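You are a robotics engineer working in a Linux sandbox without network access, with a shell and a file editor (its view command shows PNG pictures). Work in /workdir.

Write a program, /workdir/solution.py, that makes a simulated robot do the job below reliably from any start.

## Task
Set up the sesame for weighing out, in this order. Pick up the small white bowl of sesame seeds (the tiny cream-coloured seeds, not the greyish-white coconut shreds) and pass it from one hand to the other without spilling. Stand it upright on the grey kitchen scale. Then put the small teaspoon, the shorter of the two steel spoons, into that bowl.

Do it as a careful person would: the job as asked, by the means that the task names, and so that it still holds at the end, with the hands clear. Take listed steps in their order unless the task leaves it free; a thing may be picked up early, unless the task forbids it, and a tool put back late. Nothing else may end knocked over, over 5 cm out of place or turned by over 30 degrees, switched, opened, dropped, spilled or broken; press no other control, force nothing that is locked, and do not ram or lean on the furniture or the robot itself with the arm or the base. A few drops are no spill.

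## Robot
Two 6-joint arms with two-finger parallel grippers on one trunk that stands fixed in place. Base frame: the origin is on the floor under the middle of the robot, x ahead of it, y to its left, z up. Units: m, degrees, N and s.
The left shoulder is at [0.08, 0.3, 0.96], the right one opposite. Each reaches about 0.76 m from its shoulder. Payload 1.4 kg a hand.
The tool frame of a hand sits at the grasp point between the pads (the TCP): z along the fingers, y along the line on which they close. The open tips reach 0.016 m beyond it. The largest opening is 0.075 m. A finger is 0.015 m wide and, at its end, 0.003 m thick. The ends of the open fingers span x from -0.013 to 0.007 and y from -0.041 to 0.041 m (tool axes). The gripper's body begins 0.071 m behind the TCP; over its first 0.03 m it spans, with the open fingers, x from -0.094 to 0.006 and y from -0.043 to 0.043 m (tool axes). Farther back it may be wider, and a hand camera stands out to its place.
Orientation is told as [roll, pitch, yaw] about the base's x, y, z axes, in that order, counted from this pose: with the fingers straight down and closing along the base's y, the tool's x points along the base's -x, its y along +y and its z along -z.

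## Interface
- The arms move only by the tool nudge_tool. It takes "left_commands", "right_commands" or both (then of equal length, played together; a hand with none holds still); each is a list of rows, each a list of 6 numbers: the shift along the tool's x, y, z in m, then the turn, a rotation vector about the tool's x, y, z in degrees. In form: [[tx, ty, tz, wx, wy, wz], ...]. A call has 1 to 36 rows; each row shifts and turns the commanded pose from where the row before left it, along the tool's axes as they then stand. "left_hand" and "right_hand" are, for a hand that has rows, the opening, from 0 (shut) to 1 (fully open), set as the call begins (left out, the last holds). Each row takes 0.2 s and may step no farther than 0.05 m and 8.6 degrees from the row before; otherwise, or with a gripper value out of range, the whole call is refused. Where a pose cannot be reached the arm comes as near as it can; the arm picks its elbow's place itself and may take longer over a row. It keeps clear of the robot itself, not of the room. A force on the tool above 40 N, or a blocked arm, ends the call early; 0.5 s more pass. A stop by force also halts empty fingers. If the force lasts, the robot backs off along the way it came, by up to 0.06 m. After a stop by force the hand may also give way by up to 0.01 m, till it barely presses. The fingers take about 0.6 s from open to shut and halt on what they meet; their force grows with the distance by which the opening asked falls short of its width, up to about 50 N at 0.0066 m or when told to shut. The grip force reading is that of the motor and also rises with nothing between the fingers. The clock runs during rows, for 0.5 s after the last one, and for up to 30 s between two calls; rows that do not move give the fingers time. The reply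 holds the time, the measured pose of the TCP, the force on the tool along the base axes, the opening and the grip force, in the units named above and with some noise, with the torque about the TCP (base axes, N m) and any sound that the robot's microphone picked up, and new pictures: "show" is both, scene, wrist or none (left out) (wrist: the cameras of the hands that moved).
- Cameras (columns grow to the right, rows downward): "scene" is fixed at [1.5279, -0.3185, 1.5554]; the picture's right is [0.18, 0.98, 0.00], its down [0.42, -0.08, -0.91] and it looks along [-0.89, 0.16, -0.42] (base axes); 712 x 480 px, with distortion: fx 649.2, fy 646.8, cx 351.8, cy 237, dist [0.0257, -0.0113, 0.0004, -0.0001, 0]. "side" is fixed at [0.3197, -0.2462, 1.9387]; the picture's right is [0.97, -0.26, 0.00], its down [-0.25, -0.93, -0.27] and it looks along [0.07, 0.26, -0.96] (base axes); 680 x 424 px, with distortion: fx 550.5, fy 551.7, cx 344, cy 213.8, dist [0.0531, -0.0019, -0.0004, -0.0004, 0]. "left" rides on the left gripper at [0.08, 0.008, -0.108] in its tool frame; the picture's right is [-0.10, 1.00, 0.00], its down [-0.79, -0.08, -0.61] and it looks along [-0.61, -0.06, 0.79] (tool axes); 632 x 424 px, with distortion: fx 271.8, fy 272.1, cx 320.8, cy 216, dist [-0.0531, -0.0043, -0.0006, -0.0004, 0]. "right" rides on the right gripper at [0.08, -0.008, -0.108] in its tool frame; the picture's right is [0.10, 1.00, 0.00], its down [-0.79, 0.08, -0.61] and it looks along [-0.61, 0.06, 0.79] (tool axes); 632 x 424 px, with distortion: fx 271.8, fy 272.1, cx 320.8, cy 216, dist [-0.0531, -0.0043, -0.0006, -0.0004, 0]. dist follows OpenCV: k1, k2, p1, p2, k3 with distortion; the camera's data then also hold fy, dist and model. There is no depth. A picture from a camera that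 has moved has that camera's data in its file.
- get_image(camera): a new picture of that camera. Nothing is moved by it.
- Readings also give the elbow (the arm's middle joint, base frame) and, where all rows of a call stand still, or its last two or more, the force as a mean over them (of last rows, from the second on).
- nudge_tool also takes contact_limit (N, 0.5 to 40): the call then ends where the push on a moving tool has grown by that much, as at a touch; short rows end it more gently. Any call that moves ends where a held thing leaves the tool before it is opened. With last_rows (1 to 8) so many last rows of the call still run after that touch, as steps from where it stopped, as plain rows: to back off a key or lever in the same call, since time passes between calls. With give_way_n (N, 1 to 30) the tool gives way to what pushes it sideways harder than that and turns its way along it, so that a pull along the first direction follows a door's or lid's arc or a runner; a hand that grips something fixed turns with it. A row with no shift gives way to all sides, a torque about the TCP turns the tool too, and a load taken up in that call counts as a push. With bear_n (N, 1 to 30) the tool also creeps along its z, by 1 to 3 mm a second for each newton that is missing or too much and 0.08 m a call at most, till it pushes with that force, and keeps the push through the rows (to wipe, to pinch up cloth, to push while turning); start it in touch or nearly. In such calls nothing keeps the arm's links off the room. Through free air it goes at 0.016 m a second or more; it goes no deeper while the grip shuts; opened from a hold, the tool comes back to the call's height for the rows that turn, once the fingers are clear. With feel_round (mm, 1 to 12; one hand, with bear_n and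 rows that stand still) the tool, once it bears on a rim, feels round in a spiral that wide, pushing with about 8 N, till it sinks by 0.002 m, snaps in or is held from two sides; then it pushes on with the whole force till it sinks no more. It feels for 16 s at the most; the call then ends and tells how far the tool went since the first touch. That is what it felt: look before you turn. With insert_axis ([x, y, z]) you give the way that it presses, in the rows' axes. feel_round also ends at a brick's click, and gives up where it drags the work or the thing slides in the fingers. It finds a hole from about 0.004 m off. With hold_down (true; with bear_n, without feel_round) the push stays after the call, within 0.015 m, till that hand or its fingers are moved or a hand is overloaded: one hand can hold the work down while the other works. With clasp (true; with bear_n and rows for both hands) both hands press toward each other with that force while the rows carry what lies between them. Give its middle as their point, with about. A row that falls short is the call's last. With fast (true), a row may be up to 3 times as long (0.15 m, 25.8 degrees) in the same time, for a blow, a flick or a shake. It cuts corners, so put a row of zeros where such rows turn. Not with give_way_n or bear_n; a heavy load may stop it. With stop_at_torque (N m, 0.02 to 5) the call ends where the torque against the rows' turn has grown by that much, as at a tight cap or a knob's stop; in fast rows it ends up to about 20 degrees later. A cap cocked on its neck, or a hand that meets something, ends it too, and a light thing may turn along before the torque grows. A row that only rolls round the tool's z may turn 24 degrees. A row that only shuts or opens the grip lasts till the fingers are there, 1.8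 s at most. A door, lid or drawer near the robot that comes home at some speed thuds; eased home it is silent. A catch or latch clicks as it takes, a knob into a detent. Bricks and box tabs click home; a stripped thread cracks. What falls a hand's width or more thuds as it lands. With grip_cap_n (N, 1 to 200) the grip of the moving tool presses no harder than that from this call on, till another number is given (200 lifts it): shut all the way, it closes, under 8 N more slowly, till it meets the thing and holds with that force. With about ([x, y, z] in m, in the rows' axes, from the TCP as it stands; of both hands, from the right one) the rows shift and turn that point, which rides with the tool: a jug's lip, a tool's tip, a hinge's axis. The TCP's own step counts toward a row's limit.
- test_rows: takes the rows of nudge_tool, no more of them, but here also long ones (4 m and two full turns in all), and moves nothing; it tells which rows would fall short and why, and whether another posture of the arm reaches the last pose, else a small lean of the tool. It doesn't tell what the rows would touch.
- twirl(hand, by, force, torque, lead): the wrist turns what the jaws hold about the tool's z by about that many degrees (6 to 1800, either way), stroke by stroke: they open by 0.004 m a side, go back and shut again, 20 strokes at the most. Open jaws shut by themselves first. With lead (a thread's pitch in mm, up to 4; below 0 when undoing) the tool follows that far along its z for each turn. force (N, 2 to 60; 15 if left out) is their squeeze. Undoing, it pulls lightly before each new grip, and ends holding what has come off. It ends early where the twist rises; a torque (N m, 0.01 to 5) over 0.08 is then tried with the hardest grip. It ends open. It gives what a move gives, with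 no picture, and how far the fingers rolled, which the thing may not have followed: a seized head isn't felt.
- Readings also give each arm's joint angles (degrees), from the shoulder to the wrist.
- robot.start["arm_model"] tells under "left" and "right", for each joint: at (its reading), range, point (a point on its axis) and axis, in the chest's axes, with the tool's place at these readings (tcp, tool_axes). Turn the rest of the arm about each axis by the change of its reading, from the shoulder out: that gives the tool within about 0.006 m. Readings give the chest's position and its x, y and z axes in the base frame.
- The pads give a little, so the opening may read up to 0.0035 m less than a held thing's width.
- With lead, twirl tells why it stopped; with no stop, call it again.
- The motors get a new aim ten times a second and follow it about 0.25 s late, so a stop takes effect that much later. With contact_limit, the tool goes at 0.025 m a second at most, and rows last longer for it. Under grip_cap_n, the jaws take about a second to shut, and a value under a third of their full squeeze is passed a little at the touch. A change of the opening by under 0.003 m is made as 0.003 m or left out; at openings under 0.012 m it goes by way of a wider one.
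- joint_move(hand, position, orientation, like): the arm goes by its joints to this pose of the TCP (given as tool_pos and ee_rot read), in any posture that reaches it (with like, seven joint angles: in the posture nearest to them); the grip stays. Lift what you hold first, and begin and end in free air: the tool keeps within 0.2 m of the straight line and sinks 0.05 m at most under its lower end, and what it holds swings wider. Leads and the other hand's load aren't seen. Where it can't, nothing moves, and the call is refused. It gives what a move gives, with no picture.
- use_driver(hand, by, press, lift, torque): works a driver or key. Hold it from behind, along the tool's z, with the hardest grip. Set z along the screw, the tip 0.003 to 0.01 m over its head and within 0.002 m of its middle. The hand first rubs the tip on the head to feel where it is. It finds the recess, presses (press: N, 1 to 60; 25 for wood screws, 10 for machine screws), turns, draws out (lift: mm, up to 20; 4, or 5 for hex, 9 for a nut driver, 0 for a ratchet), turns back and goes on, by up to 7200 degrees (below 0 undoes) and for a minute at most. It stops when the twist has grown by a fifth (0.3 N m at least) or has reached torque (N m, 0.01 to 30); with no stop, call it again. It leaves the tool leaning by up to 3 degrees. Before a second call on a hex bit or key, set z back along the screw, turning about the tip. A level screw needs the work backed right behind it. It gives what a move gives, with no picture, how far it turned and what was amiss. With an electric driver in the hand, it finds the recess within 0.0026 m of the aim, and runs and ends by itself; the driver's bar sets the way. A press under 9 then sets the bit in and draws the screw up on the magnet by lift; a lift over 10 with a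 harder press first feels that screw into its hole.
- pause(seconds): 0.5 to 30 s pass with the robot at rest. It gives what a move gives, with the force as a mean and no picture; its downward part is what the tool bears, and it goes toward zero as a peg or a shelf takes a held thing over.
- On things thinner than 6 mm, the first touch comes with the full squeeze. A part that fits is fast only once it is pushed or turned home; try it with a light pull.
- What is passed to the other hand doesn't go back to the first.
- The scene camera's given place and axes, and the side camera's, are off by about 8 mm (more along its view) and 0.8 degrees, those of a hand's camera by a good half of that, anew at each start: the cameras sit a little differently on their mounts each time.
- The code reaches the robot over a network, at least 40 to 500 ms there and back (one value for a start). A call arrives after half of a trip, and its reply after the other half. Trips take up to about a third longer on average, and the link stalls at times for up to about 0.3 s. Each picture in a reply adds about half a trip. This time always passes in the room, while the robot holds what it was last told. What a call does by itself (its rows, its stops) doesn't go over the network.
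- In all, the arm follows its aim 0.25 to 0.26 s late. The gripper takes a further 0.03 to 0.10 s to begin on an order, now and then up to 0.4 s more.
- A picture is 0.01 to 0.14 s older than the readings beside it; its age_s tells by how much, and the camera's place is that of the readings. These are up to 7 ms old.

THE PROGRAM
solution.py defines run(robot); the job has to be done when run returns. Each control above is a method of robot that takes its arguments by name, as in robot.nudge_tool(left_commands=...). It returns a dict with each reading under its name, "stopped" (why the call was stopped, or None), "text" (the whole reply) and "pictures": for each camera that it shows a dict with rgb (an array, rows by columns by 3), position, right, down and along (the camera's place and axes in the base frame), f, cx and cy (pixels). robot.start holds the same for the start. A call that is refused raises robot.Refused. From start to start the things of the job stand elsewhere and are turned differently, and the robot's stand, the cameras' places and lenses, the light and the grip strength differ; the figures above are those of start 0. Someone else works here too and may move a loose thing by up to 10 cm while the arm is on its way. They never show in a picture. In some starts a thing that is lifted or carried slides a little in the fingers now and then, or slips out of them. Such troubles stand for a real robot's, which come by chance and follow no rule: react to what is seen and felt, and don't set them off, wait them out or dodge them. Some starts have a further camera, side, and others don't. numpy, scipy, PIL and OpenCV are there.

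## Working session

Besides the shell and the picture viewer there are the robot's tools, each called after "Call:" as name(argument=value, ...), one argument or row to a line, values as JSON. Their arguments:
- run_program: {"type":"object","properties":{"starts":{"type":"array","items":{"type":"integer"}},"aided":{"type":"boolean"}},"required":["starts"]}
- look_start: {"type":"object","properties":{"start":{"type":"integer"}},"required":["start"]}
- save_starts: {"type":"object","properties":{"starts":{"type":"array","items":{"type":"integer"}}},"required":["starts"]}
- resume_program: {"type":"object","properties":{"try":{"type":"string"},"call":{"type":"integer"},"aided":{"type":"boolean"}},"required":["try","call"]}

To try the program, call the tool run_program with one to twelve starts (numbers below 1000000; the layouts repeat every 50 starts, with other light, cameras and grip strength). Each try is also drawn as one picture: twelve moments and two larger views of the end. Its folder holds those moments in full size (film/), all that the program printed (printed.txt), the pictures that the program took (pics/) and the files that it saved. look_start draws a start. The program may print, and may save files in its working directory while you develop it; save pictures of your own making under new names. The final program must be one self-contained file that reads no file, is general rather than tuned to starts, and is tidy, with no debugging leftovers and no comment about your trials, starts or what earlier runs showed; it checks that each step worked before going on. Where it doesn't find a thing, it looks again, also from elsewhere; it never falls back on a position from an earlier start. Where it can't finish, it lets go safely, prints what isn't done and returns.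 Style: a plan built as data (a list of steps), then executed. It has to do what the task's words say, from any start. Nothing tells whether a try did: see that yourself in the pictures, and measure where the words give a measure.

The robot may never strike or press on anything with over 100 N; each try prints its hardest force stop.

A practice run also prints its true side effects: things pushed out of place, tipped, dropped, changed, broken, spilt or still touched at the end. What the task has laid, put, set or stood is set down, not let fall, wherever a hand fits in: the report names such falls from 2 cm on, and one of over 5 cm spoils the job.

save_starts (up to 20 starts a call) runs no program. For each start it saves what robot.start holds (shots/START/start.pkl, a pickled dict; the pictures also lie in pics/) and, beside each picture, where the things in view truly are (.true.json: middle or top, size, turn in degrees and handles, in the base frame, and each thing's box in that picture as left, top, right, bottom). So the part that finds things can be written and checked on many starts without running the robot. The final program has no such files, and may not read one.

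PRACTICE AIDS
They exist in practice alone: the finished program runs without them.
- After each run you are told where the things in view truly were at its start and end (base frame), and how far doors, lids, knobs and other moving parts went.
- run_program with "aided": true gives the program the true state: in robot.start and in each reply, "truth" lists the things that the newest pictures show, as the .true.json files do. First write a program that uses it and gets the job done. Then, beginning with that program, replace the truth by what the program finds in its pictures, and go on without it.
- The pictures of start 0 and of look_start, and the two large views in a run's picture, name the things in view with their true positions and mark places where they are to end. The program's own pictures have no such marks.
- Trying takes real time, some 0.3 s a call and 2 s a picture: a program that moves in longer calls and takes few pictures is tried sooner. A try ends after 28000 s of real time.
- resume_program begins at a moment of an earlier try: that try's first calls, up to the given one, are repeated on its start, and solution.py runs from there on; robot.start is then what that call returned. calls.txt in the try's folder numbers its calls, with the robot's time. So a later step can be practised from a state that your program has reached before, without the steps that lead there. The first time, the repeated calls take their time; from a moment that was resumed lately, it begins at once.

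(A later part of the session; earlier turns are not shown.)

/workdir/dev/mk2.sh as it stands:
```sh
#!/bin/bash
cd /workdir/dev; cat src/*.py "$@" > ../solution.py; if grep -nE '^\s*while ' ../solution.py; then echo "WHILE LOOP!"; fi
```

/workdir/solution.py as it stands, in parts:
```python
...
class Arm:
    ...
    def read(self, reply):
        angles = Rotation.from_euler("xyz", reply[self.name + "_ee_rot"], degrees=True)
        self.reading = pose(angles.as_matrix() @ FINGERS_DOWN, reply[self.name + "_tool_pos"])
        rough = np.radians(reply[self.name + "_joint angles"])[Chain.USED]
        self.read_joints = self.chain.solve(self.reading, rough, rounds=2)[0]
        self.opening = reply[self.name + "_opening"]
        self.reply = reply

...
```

```bash
cd /workdir; cat dev/src/20_view.py dev/src/30_map.py; sed -n 60,200p dev/src/45_find2.py; cat dev/src/50_plan.py
```

```text
# ---------------------------------------------------------------- pictures

# A finger's outline: its outer edge as (z, thickness), its inner face's far edge as (z, x).
FINGER_FRONT = 0.008
FINGER_OUTER = np.array([[11, 2.2], [5, 3.3], [-1, 4.3], [-9, 5.7], [-17, 8.0], [-25, 11.3], [-33, 14.6],
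                         [-41, 18.2], [-47, 20.7]]) / 1000
FINGER_INNER = np.array([[11, -8.6], [7, -12.0], [3, -15.4], [-1, -18.3], [-6, -21.0], [-11, -26.0],
                         [-17, -30.0], [-23, -33.1]]) / 1000


def finger_edges(opening):
    """Polylines in the tool's frame along the edges of both fingers."""
    edges = []
    for sign in (-1, 1):
        face = sign * opening / 2
        edges.append(np.array([[FINGER_FRONT, face + sign * thick, z] for z, thick in FINGER_OUTER]))
        edges.append(np.array([[x, face, z] for z, x in FINGER_INNER]))
        edges.append(np.array([[0.006, face + sign * y, 0.0157] for y in (0.0008, 0.0012)]))
    return edges


class View:
    """A picture from a hand's camera, with the camera's pose."""

    def __init__(self, picture, arm):
        self.rgb, self.arm = np.asarray(picture["rgb"]), arm
        self.read_joints, self.opening = arm.read_joints, arm.opening
        self.focal = np.array([picture["f"], picture.get("fy", picture["f"])])
        self.centre = np.array([picture["cx"], picture["cy"]])
        self.distortion = np.array(picture.get("dist", np.zeros(5)), float)
        self.size = np.array(self.rgb.shape[1::-1])
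        if arm.eye is None:
            stated = from_axes([picture["right"], picture["down"], picture["along"]], picture["position"])
            arm.eye = inverse(arm.reading) @ stated
        self.pose = arm.pose @ arm.eye
        self.free = self.free_of_hand()
        self.shine = np.log(blur(self.rgb[..., 2], 0.8) + 15)  # steel is brighter and bluer than the stone

    def project(self, points, camera=None):
        """Pixels of these points; points out of the camera's field land far outside the picture."""
        local = placed(inverse(self.pose if camera is None else camera), points)
        x, y = np.moveaxis(local[..., :2] / np.maximum(local[..., 2:], 1e-4), -1, 0)
        k1, k2, p1, p2, k3 = self.distortion
        r2 = np.minimum(x * x + y * y, 3.0)
        radial = 1 + r2 * (k1 + r2 * (k2 + r2 * k3))
        u = x * radial + 2 * p1 * np.clip(x * y, -2, 2) + p2 * (r2 + 2 * np.minimum(x * x, 3))
        v = y * radial + 2 * p2 * np.clip(x * y, -2, 2) + p1 * (r2 + 2 * np.minimum(y * y, 3))
        return np.clip(np.stack([u, v], axis=-1) * self.focal + self.centre, -3000, 3000)

    def free_of_hand(self):
        """Mask of the pixels that the hand itself does not cover."""
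        covered = np.zeros(self.rgb.shape[:2], np.uint8)
        edges, half = finger_edges(self.opening), self.opening / 2
        parts = [np.column_stack(combos([0.008, -0.09], [-0.062, 0.062], [-0.062, -0.11]))]
        for sign, finger in ((-1, edges[:3]), (1, edges[3:])):
            root = combos([0.008, -0.07], [sign * half, sign * (half + 0.023)], [-0.05, -0.07])
            parts.append(np.vstack(finger + [np.column_stack(root)]))
        for part in parts:
            outline = cv2.convexHull(self.project(part, self.arm.eye).astype(np.int32))
            cv2.fillConvexPoly(covered, outline, 1)
        covered[[0, -1], :] = covered[:, [0, -1]] = 0
        free = cv2.dilate(covered, np.ones((9, 9), np.uint8)) == 0
        free[[0, -1], :] = free[:, [0, -1]] = False
        return free

    def hide(self, middles, radii):
        """Leave out the pixels that these balls cover."""
        free = self.free.astype(np.uint8)
        depths = placed(inverse(self.pose), middles)[:, 2]
        for pixel, radius, depth in zip(self.project(middles).astype(int).tolist(), radii, depths):
            if depth > radius:
                cv2.circle(free, pixel, int(self.focal[0] * radius / depth), 0, -1)
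        self.free = free > 0

    def shows(self, pixels):
        column, row = np.moveaxis(np.clip(np.rint(pixels), 0, self.size - 1).astype(int), -1, 0)
        return self.free[row, column]

    def detail(self, points, camera=None):
        """The length on a level surface that one pixel covers at these points, at its worst."""
        local = placed(inverse(self.pose if camera is None else camera), points)
        drop = (self.pose if camera is None else camera)[..., None, 2, 3] - points[..., 2]
        return length(local) * np.abs(local[..., 2]) / np.maximum(drop, 1e-3) / self.focal[0]

    def flatten(self, points):
        """The picture's colours at a grid of points, and where these are in view."""
        pixels = self.project(points).astype(np.float32)
        colours = cv2.remap(blur(self.rgb, 0.5), pixels[..., 0], pixels[..., 1], cv2.INTER_LINEAR)
        return colours, self.shows(pixels)


def find_fingers(arm, views):
    """Correct the camera's place on the hand, so that the open fingers' outline fits the pictures."""
    tensor = 0.0
    for view in views:
        shade = blur(np.log(view.rgb + 15.0), 1.0)
        shade = np.dstack([shade.mean(axis=2), 2 * (shade[..., 0] - shade[..., 2])])
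        across, down = cv2.Sobel(shade, -1, 1, 0), cv2.Sobel(shade, -1, 0, 1)
        parts = np.stack([(across * across).sum(2), (across * down).sum(2), (down * down).sum(2)])
        tensor = tensor + parts / (parts[0] + parts[2] + 0.02) ** 0.75
    edges = finger_edges(MAX_OPENING)
    points = np.vstack(edges)
    ahead = points + 0.1 * np.vstack([np.gradient(edge, axis=0) for edge in edges])
    dx, dy = unit(views[0].project(ahead, arm.eye) - views[0].project(points, arm.eye)).T
    best = np.zeros(3)
    for reach, count in ((0.013, 27), (0.0012, 9)):
        shifts = best + np.column_stack(combos(*[np.linspace(-reach, reach, count)] * 3))
        pixels = views[0].project(points + shifts[:, None], arm.eye)
        xx, xy, yy = (sample(part, pixels) for part in tensor)
        best = shifts[(xx * dy * dy - 2 * xy * dx * dy + yy * dx * dx).mean(axis=1).argmax()]
    arm.eye = shifted(arm.eye, -best)
    for view in views:
        view.free = view.free_of_hand()


# ---------------------------------------------------------------- the counter's pattern as a map

class CounterMap:
    """The stone pattern seen from above; it calibrates the arms and locates later pictures."""
    CELL = 0.0015
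    CORNER = np.array([0.25, -0.66])
    SHAPE = (480, 880)

    def __init__(self):
        self.pattern = self.known = None

    @classmethod
    def points(cls, cells, height=COUNTER):
        flat = cls.CORNER + cls.CELL * np.asarray(cells)
        return np.concatenate([flat, np.full(flat.shape[:-1] + (1,), height)], axis=-1)

    @classmethod
    def grid(cls, height=COUNTER):
        return cls.points(np.moveaxis(np.indices(cls.SHAPE), 0, -1), height)

    def pattern_of(self, view):
        """The view's stone pattern at even contrast, and how much each cell of it is worth."""
        grid = self.grid()
        colours, seen = view.flatten(grid)
        detail = view.detail(grid)
        seen &= detail < 0.0045
        if not seen.any():
            return np.zeros(self.SHAPE, np.float32), np.zeros(self.SHAPE)
        grey = colours.mean(axis=2)
        seen &= blur(grey, 1.0) < 2.2 * np.percentile(grey[seen], 25) + 35
        seen = cv2.erode(seen.astype(np.float32), np.ones((5, 5), np.uint8))

        def mean(image, sigma):
            return blur(image * seen, sigma) / (blur(seen, sigma) + 1e-3)

        redness = colours[..., 0] - 0.5 * colours[..., 2]
        pattern = mean(redness, 0.8) - mean(redness, 5.0)
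        return seen * pattern / np.sqrt(mean(pattern ** 2, 10.0) + 1), seen / (detail + 0.001) ** 3

    @staticmethod
    def match(pattern, worth, other, other_worth, search, step):
        """Cells of one pattern, and where the patches round them lie in the other."""
        half = 11
        side = 2 * half + 1
        filled = cv2.blur((worth > 0).astype(np.float32), (side, side)) > 0.8
        filled &= cv2.blur((other_worth > 0).astype(np.float32), (side + search, side + search)) > 0.4
        margin = half + search
        other = np.pad(other, margin)
        pairs = []
        for row, column in step * np.argwhere(filled[::step, ::step]):
            patch = pattern[max(row - half, 0):row + half + 1, max(column - half, 0):column + half + 1]
            if patch.shape != (side, side):
                continue
            window = other[row:row + 2 * margin + 1, column:column + 2 * margin + 1]
            scores = cv2.matchTemplate(window, patch, cv2.TM_CCORR) / (np.linalg.norm(patch) * side + 1e-6)
            _, best, _, (b, a) = cv2.minMaxLoc(scores)
            if best > 0.4 and 0 < a < 2 * search and 0 < b < 2 * search:
                lines = (scores[a - 1:a + 2, b], scores[a, b - 1:b + 2])
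                da, db = ((low - high) / (2 * (low - 2 * top + high) - 1e-9) for low, top, high in lines)
                pairs.append((row, column, row + a + da - search, column + b + db - search))
        pairs = np.array(pairs).reshape(-1, 4)
        if len(pairs) >= 12:
            _, agree = cv2.findHomography(pairs[:, :2], pairs[:, 2:], cv2.RANSAC, 1.5)
            if agree is not None and agree.sum() >= max(12, 0.2 * len(pairs)):
                return pairs[agree.ravel() > 0]
        return pairs[:0]

    def rays(self, view, cells):
        return unit(placed(inverse(view.pose), self.points(cells)))

    def build(self, views):
        """Fit the arms' joint offsets and the views' poses so that the views' patterns agree."""
        arms = list(dict.fromkeys(view.arm for view in views))
        eyes = [arm.eye for arm in arms]
        spread = np.concatenate([np.tile([0.04] * 6 + [0.001] * 3 + [0.008] * 3, len(arms)),
                                 np.tile([0.0008] * 3 + [0.0025] * 3, len(views))])
        split = 12 * len(arms)
        state = np.zeros(len(spread))
        state[:split].reshape(-1, 12)[:, :6] = [arm.offsets / 0.04 for arm in arms]

        def apply(state):
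            values = state * spread
            for arm, eye, own in zip(arms, eyes, values[:split].reshape(-1, 12)):
                arm.offsets, arm.eye = own[:6], pose(turn(own[9:]), own[6:9]) @ eye
            for arm in arms:
                mine = [index for index, view in enumerate(views) if view.arm is arm]
                cameras = arm.chain.forward(np.array([views[i].read_joints for i in mine]) + arm.offsets) @ arm.eye
                for index, camera in zip(mine, cameras):
                    views[index].pose = nudged(camera, values[split + 6 * index:][:6])

        def errors(state, links):
            apply(state)
            out = [0.5 * state[:split], 0.5 * state[split:]]
            for one, rays, other, other_rays in links:
                rays = rays @ one.pose[:3, :3].T
                points = one.pose[:3, 3] + rays * (COUNTER - one.pose[2, 3]) / rays[:, 2:]
                out.append(one.focal[0] * (unit(placed(inverse(other.pose), points)) - other_rays).ravel())
            return np.concatenate(out)

        apply(state)
        for search in (50, 25, 5):
            patterns = {view: self.pattern_of(view) for view in views}
            links = []
            for one, other in combinations(views, 2):
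                pairs = self.match(*patterns[one], *patterns[other], search, 12)
                pairs = pairs[::1 + len(pairs) // 60]
                if len(pairs):
                    links.append((one, self.rays(one, pairs[:, :2]), other, self.rays(other, pairs[:, 2:])))
            if not links:
                raise Trouble("the counter's pattern cannot be made out")
            state = least_squares(errors, state, args=(links,), loss="soft_l1", max_nfev=25).x
            apply(state)
        linked = [view for view in views if any(view is end for link in links for end in link[::2])]
        patterns, worths = np.array([self.pattern_of(view) for view in linked]).swapaxes(0, 1)
        self.known = worths.sum(axis=0)
        self.pattern = ((patterns * worths).sum(axis=0) / (self.known + 1e-9)).astype(np.float32)
        return linked

    def locate(self, view):
        """Refine a view's pose against the map. True if enough of the pattern was found."""
        guess = view.pose
        spread = np.array([0.004] * 3 + [0.015] * 3)
        state = np.zeros(6)

        def errors(state, rays, points):
            seen = unit(placed(inverse(nudged(guess, state * spread)), points))
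            return np.concatenate([state, view.focal[0] * (seen - rays).ravel()])

        for search in (20, 4):
            pairs = self.match(*self.pattern_of(view), self.pattern, self.known, search, 7)
            if len(pairs) < 25:
                view.pose = guess
                return False
            given = (self.rays(view, pairs[:, :2]), self.points(pairs[:, 2:]))
            state = least_squares(errors, state, args=given, loss="soft_l1", max_nfev=25).x
            view.pose = nudged(guess, state * spread)
        return True


    """The spoon's pose refined round a guess, and its score."""
    for size in (0.01, 0.003):
        steps = np.linspace(-1, 1, 11)
        along, across, yaw = combos(size * steps, size * steps, 20 * size * steps)
        changes = np.column_stack([along, across, 0 * yaw, yaw])
        scores = spoon_scores(view, spoon @ level(changes[:, :3], yaw))
        change = np.average(changes, axis=0, weights=np.exp((scores - scores.max()) / 0.02))
        spoon = spoon @ level(change[:3], change[3])
    return spoon, scores.max()


def spoon_guesses(view):
    """Likely poses of the teaspoon: a bright blob for its head, and the best turn of the handle round that."""
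    grid = CounterMap.grid(COUNTER + SPOON_SHAPE[-2, 2])
    pixels = view.project(grid)
    seen = view.shows(pixels) * np.minimum((0.0055 / view.detail(grid)) ** 3, 1)
    shine = sample(view.shine, pixels) * seen
    near, round_about = (blur(shine, sigma) / (blur(seen, sigma) + 1e-3) for sigma in (5, 12))
    heads = grid[tuple(peaks(seen * (near - round_about), 80, 9).T)] * [1, 1, 0] + COUNTER * UP
    index, yaw = combos(np.arange(len(heads)), np.radians(np.arange(0, 360, 3)))
    spoons = level(heads[index] - SPOON_SHAPE[-2, 0] * heading(yaw), yaw)
    scores = spoon_scores(view, spoons).reshape(len(heads), -1)
    guesses = spoons.reshape(scores.shape + (4, 4))[np.arange(len(heads)), scores.argmax(axis=1)]
    return guesses[best_of(scores.max(axis=1), 6)]


def find_spoon(views, least=SPOON_FOUND):
    """The teaspoon's pose on the counter, its x toward the head; None if it isn't seen."""
    fits = [refit_spoon(view, guess) for view in views for guess in spoon_guesses(view)]
    spoon, score = max(fits, key=lambda fit: fit[1])
    return spoon if score > least else None


def spoon_in_bowl(view, rim):
    """How clearly a spoon runs from within the filling, where it is dark, out over the rim."""
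    along = np.arange(-0.06, 0.04, 0.005)
    half, height = resampled(SPOON_SHAPE[:, 1:], SPOON_SHAPE[:, 0], along).T
    middle = np.column_stack([along, 0 * along, height])
    sides = np.column_stack([0 * half, half + 0.003, 0 * half])
    azimuth, swing, pitch, inward = combos(np.radians(np.arange(0, 360, 1.5)), np.radians(np.arange(-24, 25, 3)),
                                           np.radians([12, 18, 24, 30]), [0.012, 0.024])
    crossings = level(BOWL_RADIUS * heading(azimuth), azimuth + np.pi + swing)
    spoons = rim @ crossings @ pose(turn(np.outer(pitch, [0, 1, 0])), np.zeros(3))
    spoons = spoons @ pose(np.eye(3), np.outer(inward, [1, 0, 0]) - 0.005 * UP)
    pixels = view.project(placed(spoons, np.vstack([middle, middle + sides, middle - sides])))
    colours = np.stack([sample(np.log(blur(view.rgb[..., c], 0.6) + 25), pixels) for c in range(3)], axis=-1)
    inside, left, right = np.split(colours, 3, axis=1)
    darker = np.maximum(np.minimum(left, right) - inside, 0)[..., 0]
    ridge = np.sqrt(np.maximum(((inside - left) * (inside - right)).mean(axis=-1), 0))
    shown, past_rim = view.shows(pixels[:, :len(middle)]), along + inward[:, None]
    neck = np.average(np.tanh(darker / 0.15) * shown, axis=1, weights=np.abs(past_rim - 0.023) < 0.019)
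    handle = np.average(np.tanh(ridge / 0.15) * shown, axis=1, weights=past_rim < -0.004)
    return np.sqrt(neck * handle).max()


# ---------------------------------------------------------------- shapes and grasps

RIM_ON_COUNTER = COUNTER + BOWL_HEIGHT
RIM_ON_SCALE = RIM_ON_COUNTER + SCALE_HEIGHT
RIM_CARRIED = RIM_ON_SCALE + 0.022
PINCH_OPENING = 0.028
PINCH_DEPTH = 0.020
PINCH_HOVER = 0.057
BOWL_TIP = 8.0           # degrees toward the hand on the way, since a jolt throws the seeds away from it
SPOON_OPENING = 0.02
# For a teaspoon with room round it, then for one without: places along it, shifts across it, and the
# fingers' opening to look through and to come down with.
SPOON_PINCHES = [([-0.022], [0.0], MAX_OPENING, SPOON_OPENING),
                 ([-0.04, -0.022, -0.008, 0.006], [-0.003, 0.0, 0.003], 0.045, 0.015)]
SPOON_SQUEEZE = 10       # N; a hard squeeze on its edges would roll the flat handle over
HOVER = 0.05
BOWL_BALLS = np.array([(0.041 * np.cos(a), 0.041 * np.sin(a), -0.012, 0.017) for a in np.arange(12) * np.pi / 6]
                      + [(0, 0, -0.02, 0.029)])
SPOON_BALLS = np.array([(along, 0, height / 2, half + 0.002) for along, half, height in SPOON_SHAPE[::2]])
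FINGER_END = np.array([[8, 0, 11], [6, 0, 15.7], [-8.6, 0, 11], [-12, 0, 7]]) / 1000
FINGER_END_BALLS = [(4, 0, 11, 5), (-6, 0, 8, 5), (3, 1, -2, 5), (-12, 1, -3, 6), (-8, 3, -24, 16)]  # mm


@dataclass
class Block:
    """Something on the counter: a rectangle with rounded corners, up to a height."""
    frame: np.ndarray
    half: tuple
    corner: float
    top: float

    def outside(self, points):
        local = np.abs((points - self.frame[:3, 3]) @ self.frame[:3, :2]) - self.half
        return length(np.maximum(local, 0)) + np.minimum(local.max(axis=-1), 0) - self.corner

    def distance(self, points):
        outside, over = self.outside(points), points[..., 2] - self.top
        return np.hypot(np.maximum(outside, 0), np.maximum(over, 0)) + np.minimum(np.maximum(outside, over), 0)


def bowl_block(rim):
    return Block(rim, (0, 0), BOWL_RADIUS, rim[2, 3] + 0.002)


def scale_block(top):
    return Block(top, tuple(np.array(SCALE_SIZE) / 2), 0.0, top[2, 3] + 0.004)


def spoon_block(spoon):
    return Block(spoon, (0.058, 0), 0.013, spoon[2, 3] + 0.014)


BACK_OF_COUNTER = Block(level([1.25, 0, 0], 0.0), (0.5, 1.5), 0.0, COUNTER + 0.09)


def hand_balls(opening):
    """Balls (x, y, z, radius) in the tool's frame that cover the hand, the fingers' ends first."""
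    finger = np.array(FINGER_END_BALLS + [(-12, 8, -53, 22), (-45, 8, -60, 20), (-80, 8, -63, 15)]) / 1000
    side = np.vstack([finger + [0, opening / 2, 0, 0], [(-0.014, 0.026, -0.086, 0.022), (-0.07, 0.026, -0.086, 0.025)]])
    body = [(-0.044, 0, -0.11, 0.04), (-0.044, 0, -0.16, 0.042), (-0.044, 0, -0.21, 0.045),
            (0.04, 0, -0.113, 0.014), (0.085, 0, -0.113, 0.022)]
    return np.vstack([np.stack([side, side * [1, -1, 1, 1]], axis=1).reshape(-1, 4), body])


def arm_balls(arm, joints, opening, cargo=True):
    """Middles and radii of balls that cover the hand, the forearm and what the hand holds."""
    tool, points, _ = arm.chain.links(joints)
    tool, hand = nudged(tool, arm.drift), hand_balls(opening)
    elbow, wrist = points[..., 2:3, :], points[..., 3:4, :]
    forearm = elbow + (wrist - elbow) * np.linspace(0, 1, 5)[:, None]
    middles, radii = [placed(tool, hand[:, :3]), forearm, points[..., 4:5, :]], [hand[:, 3], [0.05] * 6]
    if cargo and arm.held is not None:
        middles.append(placed(tool @ arm.held, arm.cargo[:, :3]))
        radii.append(arm.cargo[:, 3])
    return np.concatenate(middles, axis=-2), np.concatenate(radii)


def ball_gaps(middles, radii, others, other_radii):
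    """The gap from each ball to the nearest of the others."""
    return (length(middles[..., :, None, :] - others[..., None, :, :]) - other_radii).min(axis=-1) - radii


def rim_grasps(azimuth, lean, flip):
    """Tool poses, in the frame of the rim, that pinch the wall, the fingers leaning along the rim."""
    out, slope = heading(azimuth), np.radians(WALL_LEAN)
    down = -np.sin(slope) * out - np.cos(slope) * UP
    y = flip[..., None] * (np.cos(slope) * out - np.sin(slope) * UP)
    along, lean = np.cross(y, down), lean[..., None]
    z = np.cos(lean) * down - np.sin(lean) * along
    centring = 0.0158 - 0.027 * lean  # puts the middle of the pads square on the curved wall
    return pose(np.stack([np.cross(y, z), y, z], axis=-1),
                (BOWL_RADIUS - 0.003) * out + PINCH_DEPTH * down + centring * along)


def off_rim(grasp, distance=PINCH_HOVER, lean=WALL_LEAN):
    """A rim grasp drawn up and out, along the bowl's wall unless another lean is given."""
    across = grasp[..., :3, 1] * [1, 1, 0]
    out = unit(across * (across * grasp[..., :3, 3]).sum(axis=-1, keepdims=True))
    return shifted(grasp, distance * (np.sin(np.radians(lean)) * out + np.cos(np.radians(lean)) * UP))


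def carrying(held, spot, yaw, height=RIM_CARRIED, tip=0.0):
    """Tool poses that hold the bowl over a spot, with its side ahead of the fingers raised by the tip (degrees)."""
    rim = level([*spot, height], yaw)
    tool = rim @ inverse(held)
    ahead = rim[..., :3, 3] - tool[..., :3, 3] + 0.06 * tool[..., :3, 2]
    return pose(turn(np.radians(tip) * unit(np.cross(ahead, UP))) @ tool[..., :3, :3], tool[..., :3, 3])


def spoon_grasps(pitch, roll, flip, along, aside):
    """Tool poses, in the spoon's frame, that pinch its handle with the fingertips just off the counter."""
    z = np.column_stack([np.sin(pitch), 0 * pitch, -np.cos(pitch)])
    y = np.outer(flip, [0, 1, 0])
    rotations = np.stack([np.cross(y, z), y, z], axis=-1)
    x, _, height = np.moveaxis(FINGER_END @ np.swapaxes(rotations, -1, -2), -1, 0)
    lowest = height.min(axis=1)
    bearing = np.maximum(lowest[:, None] + 0.006 - height, 0)
    middle = (x * bearing).sum(axis=1) / bearing.sum(axis=1)
    return rolled(roll) @ pose(rotations, np.column_stack([along - middle, aside, 0.0005 - lowest]))


def rolled(roll):
    """Turns about the line of the spoon's handle."""
    handle = pose(np.eye(3), [0, 0, 0.005])
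    return handle @ pose(turn(np.outer(roll, [1, 0, 0])), np.zeros(3)) @ inverse(handle)


def spoon_rests(yaw, roll):
    """Poses of the spoon, in the frame of the rim, with its head down in the bowl and its handle over the rim."""
    return level(np.zeros(3), yaw) @ pose(turn([0, np.radians(29), 0]), [-0.036, 0, 0.001]) @ rolled(roll)


def comfort(room, gap):
    """How good a pose is, by the room of the joints and the gap to things; minus infinity if it won't do."""
    return np.where((room > 0.03) & (gap > 0.003), np.minimum(room, 0.3) + 10 * np.minimum(gap, 0.025), -np.inf)
```

```bash
cd /workdir; dev/mk2.sh; awk 'length>120{print FILENAME": "FNR}' solution.py; grep -n -E 'while|open\(|truth|pickle|print\(' solution.py; python -c "import ast;ast.parse(open('solution.py').read())"; python -m pyflakes solution.py 2>/dev/null; wc -l solution.py; cp solution.py dev/clean_v1.py
```

```text
209:        self.trim = np.zeros(6)     # further lead, learnt while settling
1625:            print("Done: the sesame bowl stands on the scale with the teaspoon in it.")
1630:            print(f"Could not {step.words}: {trouble}.")
1639:    print("Not done: " + "; ".join(step.words for step in PLAN if not step.done(job)) + ".")
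1639 solution.py
```

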